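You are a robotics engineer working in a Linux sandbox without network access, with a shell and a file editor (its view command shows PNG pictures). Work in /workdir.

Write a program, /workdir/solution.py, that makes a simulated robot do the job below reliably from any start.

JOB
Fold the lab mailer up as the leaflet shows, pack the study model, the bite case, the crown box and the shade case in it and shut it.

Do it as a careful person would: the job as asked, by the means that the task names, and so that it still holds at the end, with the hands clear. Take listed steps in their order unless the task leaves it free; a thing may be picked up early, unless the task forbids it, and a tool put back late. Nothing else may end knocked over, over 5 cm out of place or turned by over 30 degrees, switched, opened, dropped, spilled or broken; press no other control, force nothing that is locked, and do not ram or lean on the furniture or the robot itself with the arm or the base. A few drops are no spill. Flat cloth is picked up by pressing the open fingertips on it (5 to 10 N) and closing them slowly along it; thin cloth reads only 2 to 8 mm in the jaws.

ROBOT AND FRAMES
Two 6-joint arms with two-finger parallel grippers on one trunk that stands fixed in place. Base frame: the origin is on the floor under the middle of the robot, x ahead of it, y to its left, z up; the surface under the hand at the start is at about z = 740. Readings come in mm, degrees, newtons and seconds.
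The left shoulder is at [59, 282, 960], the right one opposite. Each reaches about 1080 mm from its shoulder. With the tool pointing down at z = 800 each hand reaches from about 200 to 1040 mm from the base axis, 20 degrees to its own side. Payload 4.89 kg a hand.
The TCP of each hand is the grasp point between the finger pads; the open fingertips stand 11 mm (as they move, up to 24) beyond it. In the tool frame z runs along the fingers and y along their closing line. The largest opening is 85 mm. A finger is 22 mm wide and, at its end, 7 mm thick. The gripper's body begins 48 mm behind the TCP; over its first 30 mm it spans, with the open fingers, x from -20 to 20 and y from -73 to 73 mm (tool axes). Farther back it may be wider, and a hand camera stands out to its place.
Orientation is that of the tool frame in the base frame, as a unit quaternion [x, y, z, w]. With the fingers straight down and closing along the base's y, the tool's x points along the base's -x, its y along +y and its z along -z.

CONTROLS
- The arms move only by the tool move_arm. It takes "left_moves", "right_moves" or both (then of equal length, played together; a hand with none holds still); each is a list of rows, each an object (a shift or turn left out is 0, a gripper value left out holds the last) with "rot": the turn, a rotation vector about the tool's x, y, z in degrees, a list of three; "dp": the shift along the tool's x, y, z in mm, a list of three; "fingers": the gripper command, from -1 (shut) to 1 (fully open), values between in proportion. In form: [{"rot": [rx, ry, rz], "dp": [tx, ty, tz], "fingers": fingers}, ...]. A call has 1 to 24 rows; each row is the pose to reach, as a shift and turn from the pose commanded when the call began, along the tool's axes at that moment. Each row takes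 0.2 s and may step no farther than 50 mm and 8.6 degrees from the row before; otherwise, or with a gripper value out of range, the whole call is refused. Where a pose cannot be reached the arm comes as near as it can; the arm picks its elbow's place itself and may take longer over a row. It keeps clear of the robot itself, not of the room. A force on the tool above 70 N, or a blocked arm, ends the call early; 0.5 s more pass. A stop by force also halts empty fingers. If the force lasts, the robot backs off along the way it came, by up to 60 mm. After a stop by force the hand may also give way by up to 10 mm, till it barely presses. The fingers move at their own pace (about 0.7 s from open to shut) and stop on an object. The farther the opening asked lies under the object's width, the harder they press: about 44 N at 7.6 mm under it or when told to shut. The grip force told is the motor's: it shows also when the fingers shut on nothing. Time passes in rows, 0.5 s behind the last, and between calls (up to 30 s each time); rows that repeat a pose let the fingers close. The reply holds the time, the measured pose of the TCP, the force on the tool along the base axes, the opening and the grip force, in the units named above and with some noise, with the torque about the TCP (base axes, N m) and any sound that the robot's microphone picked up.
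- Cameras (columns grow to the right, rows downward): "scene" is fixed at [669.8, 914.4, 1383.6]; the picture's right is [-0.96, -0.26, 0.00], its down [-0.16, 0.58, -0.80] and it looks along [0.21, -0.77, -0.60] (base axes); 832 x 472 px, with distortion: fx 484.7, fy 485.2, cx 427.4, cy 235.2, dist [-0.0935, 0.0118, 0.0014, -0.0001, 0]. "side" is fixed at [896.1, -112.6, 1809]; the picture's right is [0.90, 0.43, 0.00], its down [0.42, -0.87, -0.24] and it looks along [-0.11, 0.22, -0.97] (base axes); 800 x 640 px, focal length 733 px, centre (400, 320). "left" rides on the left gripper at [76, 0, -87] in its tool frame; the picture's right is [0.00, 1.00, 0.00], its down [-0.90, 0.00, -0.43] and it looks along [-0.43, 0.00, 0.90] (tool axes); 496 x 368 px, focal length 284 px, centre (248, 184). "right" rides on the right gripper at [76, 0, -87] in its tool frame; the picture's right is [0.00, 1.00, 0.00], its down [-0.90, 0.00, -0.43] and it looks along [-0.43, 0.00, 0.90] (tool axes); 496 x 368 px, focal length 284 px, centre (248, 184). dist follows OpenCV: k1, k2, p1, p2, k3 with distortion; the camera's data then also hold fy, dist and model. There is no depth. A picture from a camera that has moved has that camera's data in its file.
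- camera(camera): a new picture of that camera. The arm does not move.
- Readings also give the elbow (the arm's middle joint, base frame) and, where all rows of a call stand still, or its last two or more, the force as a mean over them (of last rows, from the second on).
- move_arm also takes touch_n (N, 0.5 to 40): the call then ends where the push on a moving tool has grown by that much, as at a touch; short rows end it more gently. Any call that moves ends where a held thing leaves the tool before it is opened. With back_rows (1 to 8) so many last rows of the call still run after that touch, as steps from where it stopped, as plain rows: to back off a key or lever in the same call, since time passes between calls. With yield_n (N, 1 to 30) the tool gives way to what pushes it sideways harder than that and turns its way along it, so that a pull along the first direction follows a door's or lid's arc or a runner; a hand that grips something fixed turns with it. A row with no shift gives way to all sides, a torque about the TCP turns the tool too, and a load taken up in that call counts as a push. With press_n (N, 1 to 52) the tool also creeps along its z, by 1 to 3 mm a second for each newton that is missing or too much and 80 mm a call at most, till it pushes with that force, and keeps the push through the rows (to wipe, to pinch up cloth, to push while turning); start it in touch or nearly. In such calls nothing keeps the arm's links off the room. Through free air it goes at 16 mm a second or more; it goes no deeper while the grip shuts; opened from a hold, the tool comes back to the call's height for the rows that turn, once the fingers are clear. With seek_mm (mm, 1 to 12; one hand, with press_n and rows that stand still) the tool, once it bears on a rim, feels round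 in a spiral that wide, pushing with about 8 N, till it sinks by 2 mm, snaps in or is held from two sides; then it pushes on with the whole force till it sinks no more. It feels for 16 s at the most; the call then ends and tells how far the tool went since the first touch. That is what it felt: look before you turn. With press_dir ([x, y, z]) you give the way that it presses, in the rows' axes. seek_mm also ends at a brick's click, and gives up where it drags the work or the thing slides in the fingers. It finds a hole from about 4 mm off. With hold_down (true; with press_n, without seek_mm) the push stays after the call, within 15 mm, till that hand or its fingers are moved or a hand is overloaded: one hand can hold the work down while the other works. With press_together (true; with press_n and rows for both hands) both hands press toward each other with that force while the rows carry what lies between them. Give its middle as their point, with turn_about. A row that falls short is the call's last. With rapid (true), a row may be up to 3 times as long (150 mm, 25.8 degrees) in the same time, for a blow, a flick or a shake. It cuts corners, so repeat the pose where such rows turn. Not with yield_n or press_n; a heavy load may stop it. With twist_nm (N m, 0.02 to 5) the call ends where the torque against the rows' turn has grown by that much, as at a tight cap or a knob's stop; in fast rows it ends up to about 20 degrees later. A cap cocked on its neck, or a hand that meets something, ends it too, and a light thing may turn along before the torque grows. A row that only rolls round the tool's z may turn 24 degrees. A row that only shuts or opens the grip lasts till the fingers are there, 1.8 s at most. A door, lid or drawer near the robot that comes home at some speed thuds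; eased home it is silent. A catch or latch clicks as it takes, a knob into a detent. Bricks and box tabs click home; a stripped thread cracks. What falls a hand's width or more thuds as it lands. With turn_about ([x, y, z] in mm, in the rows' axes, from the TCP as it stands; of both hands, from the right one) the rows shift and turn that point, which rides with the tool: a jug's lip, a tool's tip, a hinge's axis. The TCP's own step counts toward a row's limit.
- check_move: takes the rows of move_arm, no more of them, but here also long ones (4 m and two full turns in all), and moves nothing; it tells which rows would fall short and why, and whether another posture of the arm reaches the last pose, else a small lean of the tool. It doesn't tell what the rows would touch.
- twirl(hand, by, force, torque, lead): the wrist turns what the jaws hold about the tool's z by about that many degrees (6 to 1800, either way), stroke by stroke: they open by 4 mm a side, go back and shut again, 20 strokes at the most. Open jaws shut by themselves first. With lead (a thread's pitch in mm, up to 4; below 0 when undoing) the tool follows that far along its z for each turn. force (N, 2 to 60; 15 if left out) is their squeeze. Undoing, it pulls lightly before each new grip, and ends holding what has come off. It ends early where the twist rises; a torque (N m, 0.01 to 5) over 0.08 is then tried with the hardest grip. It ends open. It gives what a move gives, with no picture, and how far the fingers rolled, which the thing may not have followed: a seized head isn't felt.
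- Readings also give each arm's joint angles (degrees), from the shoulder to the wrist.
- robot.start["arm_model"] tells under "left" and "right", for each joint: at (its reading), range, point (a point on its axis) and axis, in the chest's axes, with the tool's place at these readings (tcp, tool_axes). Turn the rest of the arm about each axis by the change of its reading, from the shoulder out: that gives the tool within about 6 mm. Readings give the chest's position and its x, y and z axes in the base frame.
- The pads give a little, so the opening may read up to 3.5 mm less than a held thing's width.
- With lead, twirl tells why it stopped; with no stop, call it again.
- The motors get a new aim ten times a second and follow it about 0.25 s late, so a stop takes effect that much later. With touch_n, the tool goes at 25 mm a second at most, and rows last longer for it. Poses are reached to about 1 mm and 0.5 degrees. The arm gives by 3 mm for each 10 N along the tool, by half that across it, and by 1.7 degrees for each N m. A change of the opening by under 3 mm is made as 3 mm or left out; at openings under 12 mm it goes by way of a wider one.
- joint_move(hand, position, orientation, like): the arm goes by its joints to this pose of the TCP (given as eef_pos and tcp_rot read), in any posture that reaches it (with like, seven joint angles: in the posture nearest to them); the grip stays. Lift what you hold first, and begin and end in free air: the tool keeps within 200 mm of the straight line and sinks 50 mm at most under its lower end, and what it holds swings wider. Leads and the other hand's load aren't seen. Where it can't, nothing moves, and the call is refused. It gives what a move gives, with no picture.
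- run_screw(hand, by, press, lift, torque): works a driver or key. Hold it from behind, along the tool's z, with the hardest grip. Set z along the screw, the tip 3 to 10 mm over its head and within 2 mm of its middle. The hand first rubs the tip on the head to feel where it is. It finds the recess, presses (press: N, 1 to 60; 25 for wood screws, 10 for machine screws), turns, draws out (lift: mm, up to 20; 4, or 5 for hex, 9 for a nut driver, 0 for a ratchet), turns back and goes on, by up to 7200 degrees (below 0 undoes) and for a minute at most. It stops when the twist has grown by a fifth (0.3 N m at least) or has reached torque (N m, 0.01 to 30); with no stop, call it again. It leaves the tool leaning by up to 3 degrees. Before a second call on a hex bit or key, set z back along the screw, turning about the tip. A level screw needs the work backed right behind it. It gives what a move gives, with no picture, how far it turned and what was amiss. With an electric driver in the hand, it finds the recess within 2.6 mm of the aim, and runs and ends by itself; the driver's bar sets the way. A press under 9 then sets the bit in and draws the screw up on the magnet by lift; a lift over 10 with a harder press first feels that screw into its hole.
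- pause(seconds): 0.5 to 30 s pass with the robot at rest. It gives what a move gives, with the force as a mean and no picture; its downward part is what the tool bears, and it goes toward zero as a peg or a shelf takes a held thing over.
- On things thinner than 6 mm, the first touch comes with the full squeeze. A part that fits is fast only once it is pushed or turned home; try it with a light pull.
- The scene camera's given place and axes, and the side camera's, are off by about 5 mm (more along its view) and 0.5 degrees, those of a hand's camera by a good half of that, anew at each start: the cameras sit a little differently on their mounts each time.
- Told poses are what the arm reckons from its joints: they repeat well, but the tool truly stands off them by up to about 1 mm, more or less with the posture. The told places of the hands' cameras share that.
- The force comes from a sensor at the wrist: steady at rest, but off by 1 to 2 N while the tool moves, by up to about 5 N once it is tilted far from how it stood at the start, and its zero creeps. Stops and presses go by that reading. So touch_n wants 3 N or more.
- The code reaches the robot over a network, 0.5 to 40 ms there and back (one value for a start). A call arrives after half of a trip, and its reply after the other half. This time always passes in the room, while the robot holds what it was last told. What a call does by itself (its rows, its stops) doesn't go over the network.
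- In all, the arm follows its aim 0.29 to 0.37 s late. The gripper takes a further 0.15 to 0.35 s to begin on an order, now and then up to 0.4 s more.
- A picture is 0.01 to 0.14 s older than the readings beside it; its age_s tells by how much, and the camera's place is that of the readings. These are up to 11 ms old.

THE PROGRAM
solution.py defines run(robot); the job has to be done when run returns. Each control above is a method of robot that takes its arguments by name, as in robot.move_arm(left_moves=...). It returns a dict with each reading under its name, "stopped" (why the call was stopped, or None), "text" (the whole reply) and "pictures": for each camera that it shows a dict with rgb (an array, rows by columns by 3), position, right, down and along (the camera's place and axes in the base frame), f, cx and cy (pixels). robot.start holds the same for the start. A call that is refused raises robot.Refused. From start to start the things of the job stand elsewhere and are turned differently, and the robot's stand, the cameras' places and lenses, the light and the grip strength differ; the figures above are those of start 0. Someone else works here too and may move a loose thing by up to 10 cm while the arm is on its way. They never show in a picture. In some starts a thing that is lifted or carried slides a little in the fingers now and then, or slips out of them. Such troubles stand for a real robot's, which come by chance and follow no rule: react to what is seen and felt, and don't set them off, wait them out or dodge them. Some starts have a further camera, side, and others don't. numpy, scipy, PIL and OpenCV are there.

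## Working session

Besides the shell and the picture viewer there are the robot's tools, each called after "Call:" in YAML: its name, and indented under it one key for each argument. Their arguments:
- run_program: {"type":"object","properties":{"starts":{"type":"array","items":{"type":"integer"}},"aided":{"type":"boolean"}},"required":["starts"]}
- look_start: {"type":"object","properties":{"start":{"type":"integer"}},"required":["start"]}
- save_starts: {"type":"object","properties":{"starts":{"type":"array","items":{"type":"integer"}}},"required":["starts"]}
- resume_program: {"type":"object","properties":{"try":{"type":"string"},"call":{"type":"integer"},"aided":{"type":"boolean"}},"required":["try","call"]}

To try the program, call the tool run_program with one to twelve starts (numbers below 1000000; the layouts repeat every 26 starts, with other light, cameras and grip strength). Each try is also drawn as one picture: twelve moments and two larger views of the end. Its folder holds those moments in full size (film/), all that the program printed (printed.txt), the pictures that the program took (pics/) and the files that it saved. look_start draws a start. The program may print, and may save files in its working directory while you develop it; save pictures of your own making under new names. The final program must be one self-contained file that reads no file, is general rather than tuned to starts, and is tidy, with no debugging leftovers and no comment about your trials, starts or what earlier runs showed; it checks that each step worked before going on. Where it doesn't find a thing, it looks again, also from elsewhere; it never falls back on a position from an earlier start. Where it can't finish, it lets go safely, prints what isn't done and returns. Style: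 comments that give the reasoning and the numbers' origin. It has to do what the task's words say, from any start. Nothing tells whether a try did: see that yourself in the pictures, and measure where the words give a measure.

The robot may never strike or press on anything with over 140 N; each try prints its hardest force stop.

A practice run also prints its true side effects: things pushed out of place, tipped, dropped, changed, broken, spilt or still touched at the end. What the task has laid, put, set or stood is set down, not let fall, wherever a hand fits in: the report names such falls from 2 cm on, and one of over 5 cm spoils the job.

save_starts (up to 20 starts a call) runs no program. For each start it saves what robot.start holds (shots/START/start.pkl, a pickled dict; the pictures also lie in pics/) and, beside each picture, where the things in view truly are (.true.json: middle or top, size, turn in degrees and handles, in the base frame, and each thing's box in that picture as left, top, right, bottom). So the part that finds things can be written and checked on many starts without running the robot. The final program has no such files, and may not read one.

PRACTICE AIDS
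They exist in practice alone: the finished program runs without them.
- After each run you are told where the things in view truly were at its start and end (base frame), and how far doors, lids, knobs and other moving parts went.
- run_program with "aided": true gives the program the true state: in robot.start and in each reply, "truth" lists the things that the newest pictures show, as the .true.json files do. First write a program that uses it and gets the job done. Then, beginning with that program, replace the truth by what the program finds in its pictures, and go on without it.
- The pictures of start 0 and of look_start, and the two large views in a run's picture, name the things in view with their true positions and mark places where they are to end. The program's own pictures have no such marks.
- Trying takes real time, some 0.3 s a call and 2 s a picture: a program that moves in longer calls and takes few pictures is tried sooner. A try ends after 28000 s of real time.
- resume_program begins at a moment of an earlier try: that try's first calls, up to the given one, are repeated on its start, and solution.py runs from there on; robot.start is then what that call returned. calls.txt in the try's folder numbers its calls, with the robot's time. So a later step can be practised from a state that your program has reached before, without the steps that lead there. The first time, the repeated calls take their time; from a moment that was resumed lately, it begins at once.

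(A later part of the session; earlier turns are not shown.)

```bash
cd /workdir && ls && ls src dev && wc -l src/* dev/*.py && cat src/a_geo.py
```

```text
dev
geo0.py
mk.sh
mont.py
pics
runs
shots
solution.py
src
start0
v
dev:
e1.py
e2.py
e3.py
e4.py
e5.py
e6.py
e7.py
f1.py
f1_ok.py
f2.py
f2_ok.py
f3.py
flt.sh
h.py
kin.py
lib.py
lm.py
mv.py
o2.py
o3.py
ortho.py
p1.py
p2.py
replica.py
t0.py
t1.py
t2.py
t3.py
t4.py
t5.py
t6.py
t7.py
tp.py
v1.py
v2.py
v3.py
v4.py
vt.py
x1.py
x2.py
x3.py
x4.py
x5.py
x6.py
x7.py

src:
a_geo.py
b_see.py
   220 src/a_geo.py
   345 src/b_see.py
    17 dev/e1.py
    33 dev/e2.py
    19 dev/e3.py
    33 dev/e4.py
    16 dev/e5.py
    30 dev/e6.py
    27 dev/e7.py
   106 dev/f1.py
   105 dev/f1_ok.py
    66 dev/f2.py
    66 dev/f2_ok.py
    28 dev/f3.py
    11 dev/h.py
    36 dev/kin.py
   104 dev/lib.py
     9 dev/lm.py
   107 dev/mv.py
    14 dev/o2.py
    30 dev/o3.py
    29 dev/ortho.py
    40 dev/p1.py
    47 dev/p2.py
   223 dev/replica.py
    12 dev/t0.py
     8 dev/t1.py
    10 dev/t2.py
    11 dev/t3.py
    11 dev/t4.py
    16 dev/t5.py
    13 dev/t6.py
    17 dev/t7.py
    22 dev/tp.py
    14 dev/v1.py
    15 dev/v2.py
    12 dev/v3.py
    20 dev/v4.py
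    32 dev/vt.py
     4 dev/x1.py
     3 dev/x2.py
     4 dev/x3.py
     3 dev/x4.py
    10 dev/x5.py
    12 dev/x6.py
    20 dev/x7.py
  2030 total
import re

import cv2
import numpy as np
from scipy.spatial.transform import Rotation

X, Y, UP = np.eye(3)
HANDS = ("left", "right")
TABLE = 740.0


class Trouble(Exception):
    """A step has not worked."""


# ------------------------------------------------------------------ geometry

def cos(a):
    return np.cos(np.radians(a))


def sin(a):
    return np.sin(np.radians(a))


def unit(v):
    v = np.asarray(v, float)
    return v / np.linalg.norm(v, axis=-1, keepdims=True)


def wrap(a, period=360):
    return (a + period / 2) % period - period / 2


def span(a, b, step):
    return np.linspace(a, b, int(np.ceil(abs(b - a) / step)) + 1)


def turn(axis, a):
    return cv2.Rodrigues(np.radians(a) * np.asarray(axis, float))[0]


def pose(p, R=np.eye(3)):
    T = np.eye(4)
    T[:3, :3], T[:3, 3] = R, p
    return T


def shift(T, d):
    return pose(T[:3, 3] + d, T[:3, :3])


def apply(T, points):
    return np.asarray(points, float) @ T[:3, :3].T + T[:3, 3]


def lying(p, z=TABLE):
    """The frame of a thing that lies at p = (x, y, yaw)."""
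    return pose([p[0], p[1], z], turn(UP, p[2]))


def axes(z, x):
    """The orientation with this z axis whose x axis is nearest to x."""
    z = unit(z)
    x = unit(x - z * (np.asarray(x) @ z))
    return np.stack([x, np.cross(z, x), z], 1)


def apart(A, B):
    """Distance and angle between two poses."""
    angle = Rotation.from_matrix(A[:3, :3].T @ B[:3, :3]).magnitude()
    return np.array([np.linalg.norm(A[:3, 3] - B[:3, 3]), np.degrees(angle)])


def between(A, B, t):
    r = Rotation.from_matrix(A[:3, :3].T @ B[:3, :3]).as_rotvec(degrees=True)
    return pose(A[:3, 3] * (1 - t) + B[:3, 3] * t, A[:3, :3] @ turn(r, t))


def sides(polygon):
    polygon = np.asarray(polygon, float)
    return zip(polygon, np.roll(polygon, -1, 0))


def dots(a, b, step):
    """Points about a step apart on the line from a to b, clear of its ends."""
    n = max(1, round(np.linalg.norm(b - a) / step))
    return a + (b - a) * (np.arange(n)[:, None] + 0.5) / n


def reach(opening):
    """How far the fingertips stand beyond the TCP: they swing on links of 57.5 mm."""
    return np.sqrt(57.5 ** 2 - (opening / 2 - 5.8) ** 2) - 33.2


# ---------------------------------------------------------------- the mailer
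# Box frame: origin on the table under the middle of the base, x along the base, the front wall at
# -y, the lid at +y. Side -1 is the left hand's. The measures are those of the flat blank, taken
# from pictures of it. A crease counts 0 degrees when flat and 90 when shut.

HALF_CARD = 1.4
SIDE = {-1: "left", 1: "right"}


def cut_blank():
    """Panels as name: (parent, point on the crease, axis of the crease, convex outline)."""
    def rect(x0, x1, y0, y1):
        return np.array([(x0, y0), (x1, y0), (x1, y1), (x0, y1)])

    tuck = [(82.5, 227), (82.5, 262), (79, 274), (71, 281), (60, 283)]
    ear = np.array([(95, 58.5), (144, 58.5), (148.5, 62.5), (148.5, 99.5), (122.5, 114), (95, 116)])
    wing = np.array([(87, 120), (100, 122), (110, 128), (120, 139), (130, 152), (139.5, 168),
                     (139.5, 204), (87, 222)])
    panels = {
        "base": (None, (0, 0), X, rect(-98.3, 98.3, -56.5, 56.5)),
        "front wall": ("base", (0, -56.5), -X, rect(-95, 95, -117.4, -56.5)),
        "back wall": ("base", (0, 56.5), X, rect(-95, 95, 56.5, 117.4)),
        "lid": ("back wall", (0, 117.4), X, rect(-87, 87, 117.4, 227)),
        "tuck flap": ("lid", (0, 227), X, np.array(tuck + [(-x, y) for x, y in tuck[::-1]])),
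    }
    for s, side in SIDE.items():
        for name, parent, x, outline in (
                ("front ear", "front wall", 95, ear * (1, -1)),
                ("back ear", "back wall", 95, ear),
                ("lid wing", "lid", 87, wing),
                ("outer wall", "base", 98.3, rect(98.3, 159.3, -56.5, 56.5)),
                ("wall top", f"{side} outer wall", 159.3, rect(159.3, 166.1, -52.5, 52.5)),
                ("inner wall", f"{side} wall top", 166.1,
                 np.array([(166.1, -52.5), (225.3, -49.5), (225.3, 49.5), (166.1, 52.5)]))):
            panels[f"{side} {name}"] = (parent, (s * x, 0), -s * Y, outline * (s, 1))
    return panels


PANELS = cut_blank()
FLAT = dict.fromkeys(PANELS, 0.0)


def inside(outline, points):
    side = np.array([(points - a) @ ((b - a)[::-1] * (1, -1)) for a, b in sides(outline)])
    return (side > 0).all(0) | (side < 0).all(0)


def rim_marks():
    """Marks along all panels' sides: the panel, the place, the outward normal, and the crease that
    runs there (-1 on a cut edge)."""
    marks = []
    for i, (name, (_, _, _, outline)) in enumerate(PANELS.items()):
        for a, b in sides(outline):
            normal = unit([b[1] - a[1], a[0] - b[0], 0])
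            normal *= np.sign(normal[:2] @ (a - outline.mean(0)))
            crease = -1
            for j, (other, (parent, point, axis, _)) in enumerate(PANELS.items()):
                if parent and name in (other, parent) and np.allclose(np.subtract([a, b], point) @ axis[1::-1], 0):
                    crease = j
            # The thumb notch takes the middle of the front wall's rim.
            marks += [(i, (*p, 0), normal, crease) for p in dots(a, b, 5) if name != "front wall" or abs(p[0]) > 12]
    return [np.array(column) for column in zip(*marks)]


RIM_PANEL, RIM_PLACE, RIM_NORMAL, RIM_CREASE = rim_marks()


def panel_frames(state):
    """Where each panel stands; state holds x, y, yaw and the creases' angles by panel name."""
    frames = {None: lying([state["x"], state["y"], state["yaw"]], TABLE + HALF_CARD)}
    for name, (parent, point, axis, _) in PANELS.items():
        R, p = turn(axis, state[name]), np.array([*point, 0])
        frames[name] = frames[parent] @ pose(p - R @ p, R)
    return np.array([frames[name] for name in PANELS])


def behind_card(frames, eye, points):
    """Which points a panel hides from the eye."""
    hidden = np.zeros(len(points), bool)
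    for T, (_, _, _, outline) in zip(frames, PANELS.values()):
        e, q = (eye - T[:3, 3]) @ T[:3, :3], (points - T[:3, 3]) @ T[:3, :3]
        through = np.flatnonzero(q[:, 2] * np.sign(e[2]) < -HALF_CARD - 0.3)
        hit = e[:2] + (q[through, :2] - e[:2]) * (e[2] / (e[2] - q[through, 2:]))
        hidden[through] |= inside(outline, hit)
    return hidden


# ------------------------------------------------------------------ the things

def case_shape(length, width, height):
    """Points round a case: corners of 7 mm radius, the edges of lid and bottom eased by 2 mm."""
    return np.array([((length / 2 - 7) * np.sign(cos(a)) + r * cos(a), (width / 2 - 7) * np.sign(sin(a)) + r * sin(a), z)
                     for a in np.arange(0.1, 360, 22.47) for r, z in ((5, 0), (7, 3), (7, height - 3), (5, height))])


def model_shape():
    """Points round the study model's lit parts: the top of its D-shaped plinth, and the teeth."""
    half = [(29 * cos(a) ** 0.92, 12 - 38 * sin(a), 12) for a in range(0, 90, 12)]
    half += [(22 + 7 * cos(a), 19 + 7 * sin(a), 12) for a in range(0, 91, 30)]
    half += [(24, 14, 24), (24, 7, 24), (20, -4, 24), (13, -14, 24), (5, -19, 24)]
    return np.array([(s * x, y, z) for x, y, z in half for s in (1, -1)])


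class Thing:
    """size: length, width and height. colour: hue, and the range of its saturation. period: the
    turn after which it looks the same. spot: its place in the box.

    The jaws close along its length, grip_y from its middle, on faces that are face_top high, with
    the fingertips' lowest corner at tip. In the box the wrist leans to the front by lean, so that
    the hand clears the upright lid, and toward the middle by tilt, so that it clears the side wall.
    """

    def __init__(self, size, colour, period, spot, grip, slant, shape=None):
        self.size, self.colour, self.period, self.spot = size, colour, period, spot
        (self.grip_y, self.face_top, self.tip), (self.lean, self.tilt) = grip, slant
        self.shape = case_shape(*size) if shape is None else shape


# The wide things go to the back first, the narrow ones in front of them.
THINGS = {
    "study model": Thing((58, 52, 26), (49, 0.25, 0.31), 360, (-37, 21), (11, 13, 3.5), (18, 11), model_shape()),
    "bite case": Thing((56, 44, 24), (270, 0.17, 0.5), 180, (39, 25), (0, 24, 8), (20, 8)),
    "shade case": Thing((56, 26, 18), (28, 0.28, 0.8), 180, (-32, -26), (0, 18, 5), (6, 6)),
    "crown box": Thing((36, 36, 20), (127, 0.17, 0.5), 90, (39, -21), (0, 20, 6), (6, 5)),
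}
```

```bash
cd /workdir && cat src/b_see.py
```

```text
# -------------------------------------------------------------------- seeing

class Camera:
    """What is learnt about a hand camera: how it sits off its told place, and its white."""

    def __init__(self):
        self.error = np.zeros(6)
        self.white = None


class Picture:
    def __init__(self, shot, camera, tool, opening):
        self.camera, self.tool = camera, tool
        self.told = pose(shot["position"], np.stack([shot["right"], shot["down"], shot["along"]], 1))
        self.f = shot["f"]
        self.centre = np.array([shot["cx"], shot["cy"]]) - 0.5
        self.raw = cv2.GaussianBlur(shot["rgb"].astype("f4"), (0, 0), 0.7)
        self.maps = {}
        # The hand's own fingers, from pad to knuckle to body, with a margin for the camera's error.
        self.free = np.ones(self.raw.shape[:2], "u1")
        y, z = opening / 2, reach(opening)
        finger = [(13, y - 2, z + 2), (13, y + 10, z + 2), (13, y - 2, z - 38), (17, y + 30, z - 44),
                  (20, 73, -60), (20, y - 12, -48)]
        for s in (1, -1):
            corners = self.project(apply(tool, [(i * a, s * b, c) for a, b, c in finger for i in (1, -1)]))
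            cv2.fillConvexPoly(self.free, cv2.convexHull(corners.astype("i4")), 0)
        self.free = cv2.erode(self.free, np.ones((7, 7)), borderValue=0)

    @property
    def rgb(self):
        """Colours on a scale where the flat card is (1, 1, 1)."""
        white = self.camera.white
        return self.raw / np.float32(np.percentile(self.raw, 95) if white is None else white)

    @property
    def frame(self):
        return self.told @ pose(self.camera.error[:3], turn(self.camera.error[3:], 1))

    def project(self, points):
        T = self.frame
        q = (points - T[:3, 3]) @ T[:3, :3]
        return self.f * q[..., :2] / np.maximum(q[..., 2:], 1) + self.centre

    def onto_level(self, pixel, z):
        T = self.frame
        ray = T[:3, :3] @ [*(pixel - self.centre), self.f]
        return T[:3, 3] + ray * (z - T[2, 3]) / ray[2]

    def shows(self, pixels):
        return sample(self.free, pixels, 0) > 0

    def unlike(self, colour):
        """How far each pixel lies from a colour in the plane of hue and saturation, which shade leaves alone."""
        if colour not in self.maps:
            rgb, (hue, low, high) = self.rgb, colour
            chroma = rgb @ np.exp(1j * np.radians(np.array([0, 120, 240]) - hue)) / (rgb.max(2) + 0.04)
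            self.maps[colour] = abs(chroma - np.clip(chroma.real, low, high)).astype("f4")
        return self.maps[colour]


def sample(image, pixels, outside=None):
    """The image's values at (column, row) positions."""
    grid = pixels.reshape(len(pixels), -1, 2).astype("f4")
    border = cv2.BORDER_REPLICATE if outside is None else cv2.BORDER_CONSTANT
    values = cv2.remap(image, grid, None, cv2.INTER_LINEAR, borderMode=border, borderValue=outside or 0)
    return values.reshape(pixels.shape[:-1] + image.shape[2:])


def each(frames, points):
    return np.einsum("nij,nj->ni", frames[:, :3, :3], points)


class CardView:
    """The mailer's rims that a picture should show in a given state, and how they look there.

    Faces that look up are lit and end in a step down in red. Upright faces are about as dark as
    the table, but their cut edge is a line of brown and black flutes: a valley in blue.
    """

    def __init__(self, picture, state):
        self.picture, self.image = picture, picture.rgb
        frames, eye = panel_frames(state), picture.frame[:3, 3]
        T, is_cut = frames[RIM_PANEL], RIM_CREASE < 0
        place, out, face = each(T, RIM_PLACE) + T[:, :3, 3], each(T, RIM_NORMAL), T[:, :3, 2]
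        sight = unit(eye - place)
        facing = (face * sight).sum(1)
        lit = (np.sign(facing) * face[:, 2] > 0.6) & (abs(facing) > 0.25)
        # A lit face is followed along its own rim, a cut edge along its middle. The outside of a
        # crease stands half a card beyond its axis.
        offset = HALF_CARD * ((np.sign(facing) * lit)[:, None] * UP + ~is_cut[:, None] * RIM_NORMAL)
        place += each(T, offset)
        pixel = picture.project(place)
        run = picture.project(place + np.cross(out, face)) - pixel
        across = unit(run[:, ::-1] * (1, -1) + 1e-9)
        across *= np.sign(((picture.project(place + out) - pixel) * across).sum(1, keepdims=True))
        band = 2 * HALF_CARD * abs(((picture.project(place + face) - pixel) * across).sum(1))
        bend = np.array([state[name] for name in PANELS])[RIM_CREASE]
        # A lit cut edge makes no step where more card lies behind it.
        use = lit & is_cut & ~behind_card(frames, eye, eye + 2 * (place + 5 * out - eye))
        use |= lit & ~is_cut & (bend > 60) & (facing < 0)
        use |= ~lit & is_cut & ((out * sight).sum(1) > 0) & (band > 1.2)
        use &= picture.shows(pixel) & (np.linalg.norm(run, axis=1) > 0.25) & ~behind_card(frames, eye, place)
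        self.panel, self.local, self.lit = RIM_PANEL[use], (RIM_PLACE + offset)[use], lit[use]
        self.across, self.run, self.band = across[use], run[use], band[use]

    def pixels(self, state):
        T = panel_frames(state)[self.panel]
        return self.picture.project(each(T, self.local) + T[:, :3, 3])

    def contrast(self, pixels):
        """How much the picture looks like each mark's rim at these positions (marks x offsets x 2)."""
        gap = (np.where(self.lit, 0, self.band / 2) + 1.3)[:, None, None] * self.across[:, None]
        # Three samples along the rim even out the flutes, which are about 8 mm apart.
        inner, middle, outer = (sum(sample(self.image, pixels + k * gap + j * self.run[:, None]) / 3
                                    for j in (-2.7, 0, 2.7)) for k in (-1, 0, 1))
        step = (inner - outer)[..., 0] / (inner[..., 0] + 0.2)
        beside = (0.75 * np.minimum(inner, outer) + 0.25 * np.maximum(inner, outer))[..., 2]
        return np.where(self.lit[:, None], step, (beside - middle[..., 2]) / (beside + 0.2))


CLEAR_RIM = 0.08


def find_rims(view, state, radius):
    """Per mark: its pixel, how far across it the rim is found, and how clearly (0 to 1)."""
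    pixels = view.pixels(state)
    if not len(pixels):
        return pixels, np.zeros(0), np.zeros(0)
    offsets = np.arange(-radius - 0.5, radius + 0.6, 0.5)
    c = view.contrast(pixels[:, None] + offsets[:, None] * view.across[:, None])
    peak = (c[:, 1:-1] >= c[:, :-2]) & (c[:, 1:-1] > c[:, 2:])
    merit = peak * np.minimum(c[:, 1:-1], 3 * CLEAR_RIM) / (1 + (offsets[1:-1] / radius) ** 2)
    row, k = np.arange(len(c)), merit.argmax(1) + 1
    before, top, after = c[row, k - 1], c[row, k], c[row, k + 1]
    fine = np.clip(0.25 * (after - before) / np.maximum(2 * top - before - after, 1e-6), -0.25, 0.25)
    return pixels, offsets[k] + fine, peak[row, k - 1] * np.clip(top / CLEAR_RIM - 0.4, 0, 1)


def fit(View, pictures, state, doubt, radii=(8, 5, 3, 2, 2), calibrate=False, parts=None):
    """Refines the entries of state that doubt names (with their likely errors) until the model's
    rims lie on the pictures'. With calibrate, the cameras' errors are refined along with them."""
    state = dict(state)
    unknown = [(state, key, state[key], doubt[key]) for key in doubt]
    if calibrate:
        # The mounts are off by about 3 mm, more along the view, and by 0.3 degrees.
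        for camera in {picture.camera for picture in pictures}:
            unknown += [(camera.error, k, 0, s) for k, s in enumerate((4, 4, 8, 0.5, 0.5, 0.5))]
    for radius in radii:
        rows = [np.diag([1 / s for _, _, _, s in unknown])]
        misses = [np.array([(first - store[key]) / s for store, key, first, s in unknown])]
        for picture in pictures:
            view = View(picture, state)
            pixels, offset, clear = find_rims(view, state, radius)
            if parts is not None:
                clear *= np.isin(view.panel, parts)
            slopes = []
            for store, key, _, _ in unknown:
                store[key] += 0.01
                slopes.append(((view.pixels(state) - pixels) * view.across).sum(1) / 0.01)
                store[key] -= 0.01
            rows.append(np.transpose(slopes) * clear[:, None])
            misses.append(offset * clear)
        A, b, step = np.concatenate(rows), np.concatenate(misses), np.zeros(len(unknown))
        # Least squares, reweighted so that marks that caught a wrong edge drop out.
        for scale in np.geomspace(radius, max(0.6, radius / 4), 6):
            weight = 1 / (1 + ((b - A @ step) / scale) ** 2)
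            weight[:len(unknown)] = 1
            step = np.linalg.lstsq(A * weight[:, None], b * weight, rcond=None)[0]
        for (store, key, _, _), change in zip(unknown, step):
            store[key] += change
    return state


def agreement(View, pictures, state, radius=1.5):
    """Per mark in view: its part, and how well the pictures confirm it (0 to 1)."""
    views = [View(picture, state) for picture in pictures]
    return (np.concatenate([view.panel for view in views]),
            np.concatenate([find_rims(view, state, radius)[2] for view in views]))


POSE = ("x", "y", "yaw")


def place_of(state):
    return np.array([state[key] for key in POSE])


def plan_grid(step, z, x=(420, 1250), y=(-520, 720)):
    """Points at height z all over the table, indexed [y, x]."""
    xs, ys = np.meshgrid(np.arange(*x, step), np.arange(*y, step))
    return np.dstack([xs, ys, np.full(xs.shape, z)])


def plan(pictures, feature, grid):
    """The mean of a feature over the pictures that show each point of a grid, else NaN."""
    total, count = np.zeros((2, *grid.shape[:2]))
    for picture in pictures:
        pixels = picture.project(grid)
        seen = picture.shows(pixels)
        total += seen * sample(feature(picture), pixels)
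        count += seen
    return np.where(count > 0, total / np.maximum(count, 1), np.nan)


def search_card(pictures, state):
    """The mailer's likeliest place anywhere on the table, by the rims that still lie flat."""
    frames = panel_frames({**state, "x": 0, "y": 0, "yaw": 0})[RIM_PANEL]
    place = each(frames, RIM_PLACE) + frames[:, :3, 3]
    use = (RIM_CREASE < 0) & (place[:, 2] < TABLE + 3) & (frames[:, 2, 2] > 0.9)
    step = 3
    grid = plan_grid(step, TABLE + 2 * HALF_CARD)
    slopes = 0
    for picture in pictures:
        slope = np.nan_to_num(np.gradient(cv2.GaussianBlur(plan([picture], lambda p: p.rgb[..., 0], grid), (5, 5), 1)))
        slopes = slopes + slope[::-1] / (np.hypot(*slope) + 0.03)
    spectra = np.fft.rfft2([cv2.GaussianBlur(s / np.maximum(1, np.hypot(*slopes)), (0, 0), 1.2) for s in slopes], (420, 280))
    found = []
    for yaw in range(-180, 180, 2):
        R = turn(UP, yaw)
        column, row, _ = np.round(place[use] @ R.T / step).astype(int).T
        stencil = np.zeros((2, 420, 280))
        stencil[:, row, column] = -(RIM_NORMAL[use] @ R.T).T[:2]
        match = np.fft.irfft2((spectra * np.fft.rfft2(stencil).conj()).sum(0))[:grid.shape[0], :grid.shape[1]]
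        found.append((match.max(), *grid.reshape(-1, 3)[match.argmax(), :2], yaw))
    return {**state, **dict(zip(POSE, max(found)[1:]))}


def learn_white(pictures, state):
    """The flat blank is the white that all colours are measured against."""
    spots = apply(lying(place_of(state)), [(x, y, 0) for x in range(-80, 81, 20) for y in range(-100, 261, 20)])
    for camera in {picture.camera for picture in pictures}:
        seen = [(p, p.project(spots)) for p in pictures if p.camera is camera]
        camera.white = np.percentile(np.concatenate([sample(p.raw, at)[p.shows(at)] for p, at in seen]), 70, axis=0)


def find_edge(pictures):
    """x of the table's front edge, where the blue top gives way to the floor; None if not seen.

    From in front of the edge its blue face would pass for the top, so only looks from above count.
    """
    grid = plan_grid(1, TABLE, (450, 750), (-200, 600))[::4]
    steps = []
    for picture in pictures:
        blue = plan([picture], lambda p: (p.rgb[..., 2] - p.rgb[..., 0]) / (p.rgb[..., 2] + 0.1), grid)
        step = np.full(blue.shape, np.nan)
        step[:, 2:-2] = blue[:, 4:] - blue[:, :-4]
        steps.append(np.where(grid[..., 0] < picture.frame[0, 3], step, np.nan))
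    steps = np.concatenate(steps).T
    rise = np.array([np.nanmedian(s) if np.isfinite(s).sum() > 40 else 0 for s in steps])
    return grid[0, rise.argmax(), 0] if rise.max() > 0.06 else None


YELLOW = (49, 0.4, 0.9)


def find_tray(pictures):
    """The tray's middle, yaw and half sizes, or None if it isn't wholly in view."""
    step = 2
    grid = plan_grid(step, TABLE + 8, y=(-480, 720))
    yellow = (plan(pictures, lambda p: p.unlike(YELLOW), grid) < 0.09).astype("u1")
    outlines, _ = cv2.findContours(yellow, cv2.RETR_EXTERNAL, cv2.CHAIN_APPROX_SIMPLE)
    if not outlines:
        return None
    middle, size, yaw = cv2.minAreaRect(max(outlines, key=lambda o: cv2.contourArea(cv2.convexHull(o))))
    if min(size) * step < 135:
        return None
    return np.array([*(grid[0, 0, :2] + step * np.array(middle)), yaw, *(step * np.array(size) / 2)])


class ThingView:
    """The outline that a picture should show of a thing: its colour ends there."""

    def __init__(self, picture, state):
        thing = THINGS[state["name"]]
        self.picture, self.image = picture, picture.unlike(thing.colour)
        corners = picture.project(apply(self.frame(state), thing.shape)).astype("f4")
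        hull = cv2.convexHull(corners, returnPoints=False)[:, 0]
        hull = np.append(hull, hull[0])
        way = np.append(0, np.linalg.norm(np.diff(corners[hull], axis=0), axis=1).cumsum())
        self.local = np.transpose([np.interp(np.arange(60) * way[-1] / 60, way, c) for c in thing.shape[hull].T])
        pixel = picture.project(apply(self.frame(state), self.local))
        across = unit((np.roll(pixel, 1, 0) - np.roll(pixel, -1, 0))[:, ::-1] * (1, -1) + 1e-9)
        across *= np.sign(((pixel - pixel.mean(0)) * across).sum(1, keepdims=True))
        use = picture.shows(pixel)
        if "box" in state:
            use &= ~behind_card(panel_frames(state["box"]), picture.frame[:3, 3], apply(self.frame(state), self.local))
        self.local, self.across, self.panel = self.local[use], across[use], np.zeros(use.sum(), int)

    @staticmethod
    def frame(state):
        return lying(place_of(state), state["z"])

    def pixels(self, state):
        """Blur spreads a colour over the outline by a pixel or so; swell allows for that."""
        return self.picture.project(apply(self.frame(state), self.local)) + state["swell"] * self.across

    def contrast(self, pixels):
        gap = 1.5 * self.across[:, None]
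        inner, outer = sample(self.image, pixels - gap), sample(self.image, pixels + gap)
        return outer - inner - np.maximum(0, inner - 0.25)


def score(View, pictures, state, radius=1.5):
    """The share of a model's marks that the pictures confirm; few marks in view count against it."""
    return (lambda clear: clear.sum() / (len(clear) + 5))(agreement(View, pictures, state, radius)[1])


def search_thing(pictures, name, z, **known):
    """The best match for a thing that stands at height z anywhere in view, with its score."""
    thing, step = THINGS[name], 2
    grid = plan_grid(step, z + thing.shape[:, 2].mean(), y=(-480, 720))
    like = np.nan_to_num(np.clip(1.5 - plan(pictures, lambda p: p.unlike(thing.colour), grid) / 0.06, 0, 1))
    # A blob of the thing's size that stands out from its surroundings.
    radius = np.sqrt(thing.size[0] * thing.size[1]) / 2 / step
    blob = cv2.GaussianBlur(like, (0, 0), 0.7 * radius) - 0.7 * cv2.GaussianBlur(like, (0, 0), 1.6 * radius)
    best = (0, None)
    for _ in range(3):
        row, column = np.unravel_index(blob.argmax(), blob.shape)
        if blob[row, column] < 0.08 or best[0] > 0.8:
            break
        cv2.circle(blob, (column, row), int(2 * radius), 0, -1)
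        for yaw in range(0, thing.period, 30):
            state = dict(known, name=name, x=grid[row, column, 0], y=grid[row, column, 1], z=z, yaw=yaw, swell=0)
            state = fit(ThingView, pictures, state, dict(x=10, y=10, yaw=40, swell=0.4), (8, 6, 5, 4, 3, 2))
            best = max(best, (score(ThingView, pictures, state, 2), state), key=lambda pair: pair[0])
    return best


def family(name):
    """Indices of a panel and of all that hang on it."""
    names = [name]
    for other, (parent, *_) in PANELS.items():
        names += [other] * (parent in names)
    return [list(PANELS).index(n) for n in names]


def sweep(pictures, state, name, angles):
    """The angle of one crease at which its panels fit the pictures best."""
    def merit(angle):
        panel, clear = agreement(CardView, pictures, {**state, name: angle}, 2)
        return (clear[np.isin(panel, family(name))] - 0.3).sum()

    return {**state, name: max(angles, key=merit)}
```

```bash
cd /workdir && cat dev/mv.py dev/p1.py dev/p2.py dev/x7.py dev/x5.py
```

```text
import numpy as np, cv2, pickle, re
from scipy.spatial.transform import Rotation as Rot
np.set_printoptions(precision=1, suppress=True, linewidth=200)
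HANDS=('left','right')
def unit(v):
    v=np.asarray(v,float); return v/np.linalg.norm(v)
def pose(p,R):
    T=np.eye(4); T[:3,:3]=R; T[:3,3]=p; return T
def rv(ax,a): return cv2.Rodrigues(unit(ax)*np.radians(a))[0]
def rz(a): return rv([0,0,1],a)
def cos(a): return np.cos(np.radians(a))
def sin(a): return np.sin(np.radians(a))
def axes(z,x=None,y=None):
    z=unit(z)
    if x is not None:
        x=np.asarray(x,float); x=unit(x-z*(x@z)); y=np.cross(z,x)
    else:
        y=np.asarray(y,float); y=unit(y-z*(y@z)); x=np.cross(y,z)
    return np.stack([x,y,z],1)
def between(A,B,t):
    r=Rot.from_matrix(A[:3,:3].T@B[:3,:3]).as_rotvec()
    return pose(A[:3,3]*(1-t)+B[:3,3]*t,A[:3,:3]@Rot.from_rotvec(r*t).as_matrix())
def gap(A,B):
    return np.linalg.norm(A[:3,3]-B[:3,3]),np.degrees(Rot.from_matrix(A[:3,:3].T@B[:3,:3]).magnitude())
def shift(T,d):
    T=T.copy(); T[:3,3]+=d; return T
def reach(w): return np.sqrt(57.5**2-(w/2-5.8)**2)-33.2
def tip(p,R,off=(0,0,24)): return pose(np.array(p,float)-R@np.array(off,float),R)
CAMR=axes([-0.43,0,0.90],y=[0,1,0])
def look_pose(eye,target,right):
    R=axes(np.array(target,float)-eye,y=right)@CAMR.T
    return pose(np.array(eye,float)-R@np.array([76,0,-87.]),R)
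def span(a,b,step): return np.linspace(a,b,int(np.ceil(abs(b-a)/step))+1)
class Rig:
    def __init__(s,robot):
        s.r=robot; s.last=robot.start; s.cmd={h:s.meas(h) for h in HANDS}; s.w={h:s.width(h) for h in HANDS}; s.n=0; s.truth={}; s.take(robot.start); s.B=np.eye(4); s.pressing=set()
    def meas(s,h): return pose(s.last[h+'_eef_pos'],Rot.from_quat(s.last[h+'_tcp_rot']).as_matrix())
    def width(s,h): return s.last[h+'_grip_width']
    def F(s,h): return s.B[:3,:3].T@s.last[h+'_force']
    def at(s,h): return np.linalg.inv(s.B)@s.cmd[h]
    def take(s,rep):
        if 'left_eef_pos' in rep: s.last=rep
        t=rep.get('truth')
        if t:
            if isinstance(t,dict): t=t.get('things',t)
            for x in t: s.truth[x['name']]=x
        for l in rep.get('text','').split('\n'):
            if l and not re.match(r'(time|left|right|chest|stopped|truth|taken)',l): print('   TEXT',s.n,l[:200])
        return rep
    def cam(s,c):
        s.n+=1; return s.take(s.r.camera(camera=c))['pictures'][c]
    def play(s,paths,**kw):
        n=len(next(iter(paths.values()))); i=0
        while i<n:
            a={}; k=min(24,n-i)
            for h,p in paths.items():
                inv=np.linalg.inv(s.cmd[h]); rows=a[h+'_moves']=[]
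                for T,w in p[i:i+24]:
                    D=inv@T; row={'dp':D[:3,3].tolist(),'rot':Rot.from_matrix(D[:3,:3]).as_rotvec(degrees=True).tolist()}
                    if abs(w-s.w[h])>.01: row['fingers']=float(np.clip(w/42.5-1,-1,1))
                    rows.append(row); s.w[h]=w
                s.cmd[h]=T
            s.n+=1; rep=s.take(s.r.move_arm(**a,**kw)); why=rep['stopped'] or ''
            short='out of reach' in rep['text']
            if short: print('  SHORT',s.n,[l for l in rep['text'].split('\n') if 'out of reach' in l])
            if why or short or 'press_n' in kw:
                for h in paths: s.cmd[h]=s.meas(h)
                if why and 'as much as was asked' not in why:
                    print('  STOP',s.n,why)
                    if 'limit' in why or 'blocked' in why: raise SystemError('force stop')
                if short: raise SystemError('short')
                if 'left the tool' in why:
                    k=max(1,int(re.search(r'row (\d+)',why)[1])-2)
                    for h in paths: s.w[h]=-1 if i+k<n else s.w[h]
                elif why: break
            i+=k
        return rep
    def go(s,ways,mm=40,deg=8,hold=0,**kw):
        """ways: {hand: waypoint or list}; waypoint = pose in box frame, (pose, opening) or opening"""
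        ways={h:(t if isinstance(t,list) else [t]) for h,t in ways.items()}
        for h in s.pressing&set(ways):
            s.play({h:[(shift(s.cmd[h],[0,0,z]),s.w[h]) for z in(6,12,18,22,22,22)]}); s.cmd[h]=s.meas(h); s.pressing.remove(h)
        paths={h:[] for h in ways}; cur={h:(s.cmd[h],s.w[h]) for h in ways}
        for k in range(max(map(len,ways.values()))):
            nx={}
            for h,t in ways.items():
                t=t[min(k,len(t)-1)]
                nx[h]=(s.B@t[0],t[1]) if isinstance(t,tuple) else (cur[h][0],t) if np.isscalar(t) else (s.B@t,cur[h][1])
            n=max(1,*[int(np.ceil(max(np.array(gap(cur[h][0],nx[h][0]))/(mm,deg))-1e-6)) for h in ways])
            for h in ways: paths[h]+=[(between(cur[h][0],nx[h][0],(i+1)/n),nx[h][1]) for i in range(n)]
            cur=nx
        for h in ways: paths[h]+=[paths[h][-1]]*hold
        return s.play(paths,**kw)
    def press(s,h,n=35,stay=True):
        if stay: s.pressing.add(h)
        return s.play({h:[(s.cmd[h],s.w[h])]*4},press_n=n,hold_down=stay,press_dir=(s.cmd[h][:3,:3].T@[0,0,-1]).tolist())
    def wait(s,t): s.n+=1; return s.take(s.r.pause(seconds=t))
    def say(s,tag,*hs):
        for h in hs:
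            print(f"[{s.n}] {tag} {h} p",(np.linalg.inv(s.B)@s.meas(h))[:3,3],'err',s.B[:3,:3].T@(s.meas(h)[:3,3]-s.cmd[h][:3,3]),'%.1f'%gap(s.meas(h),s.cmd[h])[1],'F',s.F(h),'w',s.width(h),s.last[h+'_grasp_force'])
    def box(s):
        m=s.truth['lab mailer']; c=m['centre']
        return pose([c[0],c[1],740],rz(m['yaw']))
    def rep(s,tag,*view):
        if type(s.r).__name__=='Sim': return s.r.report(tag,view or None)
        m=s.truth['lab mailer']; ab=lambda n:''.join(w[0] for w in n.split()).upper() if ' ' in n else n
        print(f"[{s.n}] {tag} t={s.last['time']:.0f}",m['centre'],m['yaw'],m.get('tilt'),' '.join(f"{ab(n[11:])}={t['now']:.0f}" for n,t in sorted(s.truth.items()) if abs(t.get('now',0))>2.5),'| F',s.F('left'),s.F('right'),s.width('left'),s.width('right'))
HALF=[(95,-117.4),(122.5,-114),(148.5,-99.5),(148.5,-56.5),(159.3,-56.5),(166.1,-52.5),(226.5,-49.5),(226.5,49.5),(166.1,52.5),(159.3,56.5),(148.5,56.5),(148.5,99.5),(122.5,114),(95,117.4),(100,122),(110,128),(120,139),(139.5,168),(139.5,204),(87,222),(82.5,227),(82.5,262),(79,274),(71,281),(60,283)]
OUTLINE=np.array(HALF+[(-x,y) for x,y in HALF[::-1]])
def along(poly,step):
    return np.concatenate([np.linspace(a,b,int(np.linalg.norm(b-a)//step)+1,endpoint=False) for a,b in zip(poly,np.roll(poly,-1,0))])
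NOOK={'front':(148.5+6.5,-56.5-11),'back':(148.5+6.5,56.5+11),'tuck':(82.5+6.5,227+11)}
CAGES=[(((a,s),(b,-s)))[::k] for a,b in(('front','back'),('front','tuck')) for s in(1,-1) for k in(1,-1)]
def nook(name,s,play=0):
    x,y=NOOK[name]; return np.array([s*(x+play),y+np.sign(y)*play,0])
def placed(P,pts):
    """points of the card (n x 2) at poses (... x 3), as complex numbers"""
    return (P[...,:1]+1j*P[...,1:2])+np.exp(1j*np.radians(P[...,2:]))*(pts[:,0]+1j*pts[:,1])
def route(start,goal,edge,tray,seed=0):
    rim=along(OUTLINE,45); AX=np.array([60+420j,60-420j])
    def off_tray(z):
        z=(z-tray[0]-1j*tray[1])*np.exp(-1j*np.radians(tray[2]))
        return np.maximum(abs(z.real)-85,abs(z.imag)-75)
    keep=min(25,off_tray(placed(start,rim)).min()); tips=np.array([nook(*c,3) for cage in CAGES for c in cage])
    over=lambda v:np.maximum(v,0)
    def cost(V):
        W=np.concatenate([np.tile(start,(len(V),1,1)),V,np.tile(goal,(len(V),1,1))],1)
        P=W[:,:-1,None]+np.diff(W,axis=1)[:,:,None]*np.linspace(0,1,9)[:,None]
        Z=placed(P,rim); way=abs(np.diff(Z,axis=2))
        c=way.sum(2).max(-1).sum(1)*.1+over(keep-off_tray(Z).min((1,2,3)))*20
        c+=(way*over(Z.real[:,:,1:]-edge-400)).sum((1,2)).max(-1)*.1
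        c+=over(edge+45-placed(P,np.array([[0,58]])).real.min((1,2,3)))*20+over(edge-100-Z.real.min((1,2,3)))*2
        T=placed(P,tips).reshape(*P.shape[:3],-1,2); D=T-AX
        t=np.clip(((T[...,::-1]-AX)/D).real,0,1); apart=abs(T[...,::-1]-AX-t*D)
        bad=over(abs(D)-890)+over(210-apart)+over(35-off_tray(T))+over(T.real-edge-390)
        back=over(np.diff(T.real,axis=2))*(T.real[:,:,:-1]<edge+18)
        leg=(bad.max(2)+back.sum(2)).sum(-1)*10
        K=len(CAGES); sw=60*(1-np.eye(K))
        tot=leg[:,0,:,None,None]+leg[:,1,None,:,None]+leg[:,2,None,None,:]+sw[:,:,None]+sw[None]
        tot=tot.reshape(len(V),-1)
        return c+tot.min(1),np.array(np.unravel_index(tot.argmin(1),(K,K,K))).T,W
    rng=np.random.default_rng(seed); mean=np.linspace(start,goal,4)[1:3]; sd=np.array([70,70,35.]); elite=mean[None]
    for i in range(30):
        V=np.concatenate([elite,elite[rng.integers(len(elite),size=250)]+rng.normal(size=(250,2,3))*sd*.88**i])
        c,k,W=cost(V); best=np.argsort(c)[:20]; elite=V[best]
    b=best[0]
    return W[b],[CAGES[j] for j in k[b]],c[b]
LOW=-1.5
DOWN=axes(-UP,x=-X)
def flat(p): return pose([p[0],p[1],740],rz(p[2]))
def view(target,dist,turn=0,tilt=0):
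    """hand pose whose camera has the target in the middle of the part that the fingers leave free"""
    R=rz(turn)@rv(Y,-tilt)@DOWN
    return pose(np.array(target,float)-dist*R@[-sin(17),0,cos(17)]-R@[76,0,-87],R)
PARK={'left':pose([600,400,960],DOWN),'right':pose([600,-130,960],DOWN)}
def carry(g,poses,cage,play=2):
    """two fingertips in opposite nooks take the card through the poses"""
    g.B=np.eye(4); mid=flat((poses[0]+poses[-1])/2); ways={}
    for h,c,side in zip(HANDS,cage,(1,-1)):
        home=[60,420*side,740]-(mid@[*nook(*c),1])[:3]
        R=axes(-UP,x=Y*np.sign(home@mid[:3,1]))
        ways[h]=lambda p,gap,z,c=c,R=R:flat(p)@tip(nook(*c,gap)+z*UP,R)
    def both(*steps): return {h:[(ways[h](*st),0) for st in steps] for h in HANDS}
    g.go(both((poses[0],10,60),(poses[0],10,12)))
    g.go(both((poses[0],10,LOW)),mm=4,hold=2); g.say('down',*HANDS)
    g.go(both((poses[0],play,LOW)),mm=4)
    for a,b in zip(poses,poses[1:]):
        g.go(both(*[(p,play,LOW) for p in np.linspace(a,b,int(abs(b-a)[2]/3)+2)[1:]]),mm=10); g.say('leg',*HANDS)
    g.go(both((poses[-1],play,LOW),(poses[-1],play+4,0),(poses[-1],play+4,60)),mm=20)
def truth_pose(g,n='lab mailer'):
    m=g.truth[n]; p=np.array([*m['centre'][:2],m['yaw']],float)
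    if n=='lab mailer' and 'lab mailer tuck flap' in g.truth and abs(g.truth['lab mailer back wall'].get('now',0))<3:
        d=np.subtract(g.truth['lab mailer tuck flap']['centre'],m['centre']); y=np.degrees(np.arctan2(-d[0],d[1]))
        if abs(y-p[2])<1: p[2]=y
    return p
def snap(g,tag,h,T,other=None):
    B=g.B; g.B=np.eye(4); g.go({h:(T,85),**(other or {})},hold=2); p=g.cam(h); g.B=B
    g.log.append((tag,h,p,dict(g.truth))); return p
def position(g,edge):
    snap(g,'first','right',g.cmd['right'])
    p=truth_pose(g); c=(flat(p)@[0,50,0,1])[:3]
    snap(g,'cal','left',view(c+[0,60,0],360,-70)); snap(g,'cal','left',view(c+[-40,0,0],360,60))
    snap(g,'cal','right',view([780,60,740],360,90),{'left':PARK['left']}); snap(g,'cal','right',view([740,40,740],360,-30))
    g.go({'right':PARK['right']})
    tray=truth_pose(g,'yellow job tray')
    W,cages,cost=route(p,np.array([edge+45,260,-90.]),edge,tray); print('route',W,cages,cost)
    i=0
    while i<3:
        j=i+1
        while j<3 and cages[j]==cages[i]: j+=1
        carry(g,np.concatenate([[p],W[i+1:j+1]]),cages[i]); i=j
        snap(g,'moved','left',view(flat(W[j])[:3,3]+[50,40,0],400),{'right':PARK['right']}); p=truth_pose(g); print('at',p,'aim',W[j])
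    carry(g,np.array([p,[edge+17,260,-90]]),(('back',-1),('back',1)),.5)
    snap(g,'placed','left',view([edge+90,260,740],400),{'right':PARK['right']}); print('placed',truth_pose(g),edge+17)
def clear(g,*hands):
    """hands out of the box and up beside it"""
    hands=hands or HANDS; S={'left':-1,'right':1}
    g.go({h:shift(g.at(h),UP*50) for h in hands})
    g.go({h:tip([S[h]*230,-90,230],sideR(S[h],80)) for h in hands})
def top(g,tag,extra=False):
    c=g.B[:3,3]; snap(g,tag,'left',view(c+[0,0,30],380,0,-8)); g.rep(tag)
    if extra: snap(g,tag,'left',view(c+[0,0,40],380,-75,22))
    if tag!='back': g.B=g.box()
    g.go({'left':tip([-230,-60,230],sideR(-1,80))})
def job(g):
    back_wall(g); T=g.at('left'); clear(g,'left'); top(g,'back',True); g.go({'left':(T,0)})
    front_wall(g); clear(g); top(g,'walls',True)
    ears(g,1); ears(g,-1); clear(g); top(g,'ears',True)
    rolls(g); slide(g,1,[85,75,0]); clear(g); top(g,'box',True); B=g.B
    snap(g,'tray','right',view([780,-200,745],380))
    for n in ITEMS: pack(g,B,n)
    g.B=B; clear(g,'right'); top(g,'packed')
    lid_flaps(g); clear(g); top(g,'flaps',True)
    shut(g); clear(g); top(g,'shut',True)
def crude_edge(c):
    Xg,Yg=np.meshgrid(np.arange(520,680.),np.arange(-100,600.,2)); d=np.stack([Xg,Yg,0*Xg+740],-1)-c['position']; z=d@c['along']
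    im=cv2.remap(c['rgb'],(c['f']*(d@c['right'])/z+c['cx']-.5).astype('f4'),(c['f']*(d@c['down'])/z+c['cy']-.5).astype('f4'),cv2.INTER_LINEAR).astype(float)
    b=im[...,2]-im[...,0]; return 522+np.median(b[:,4:]-b[:,:-4],0).argmax()
def run(robot):
    g=Rig(robot); g.log=[]
    try:
        edge=crude_edge(snap(g,'first','left',view([770,230,740],440),{'right':(view([760,-170,740],400),85)})); print('edge',edge)
        position(g,edge); g.B=g.box(); job(g)
    finally: pickle.dump(g.log,open('log.pkl','wb'))
```

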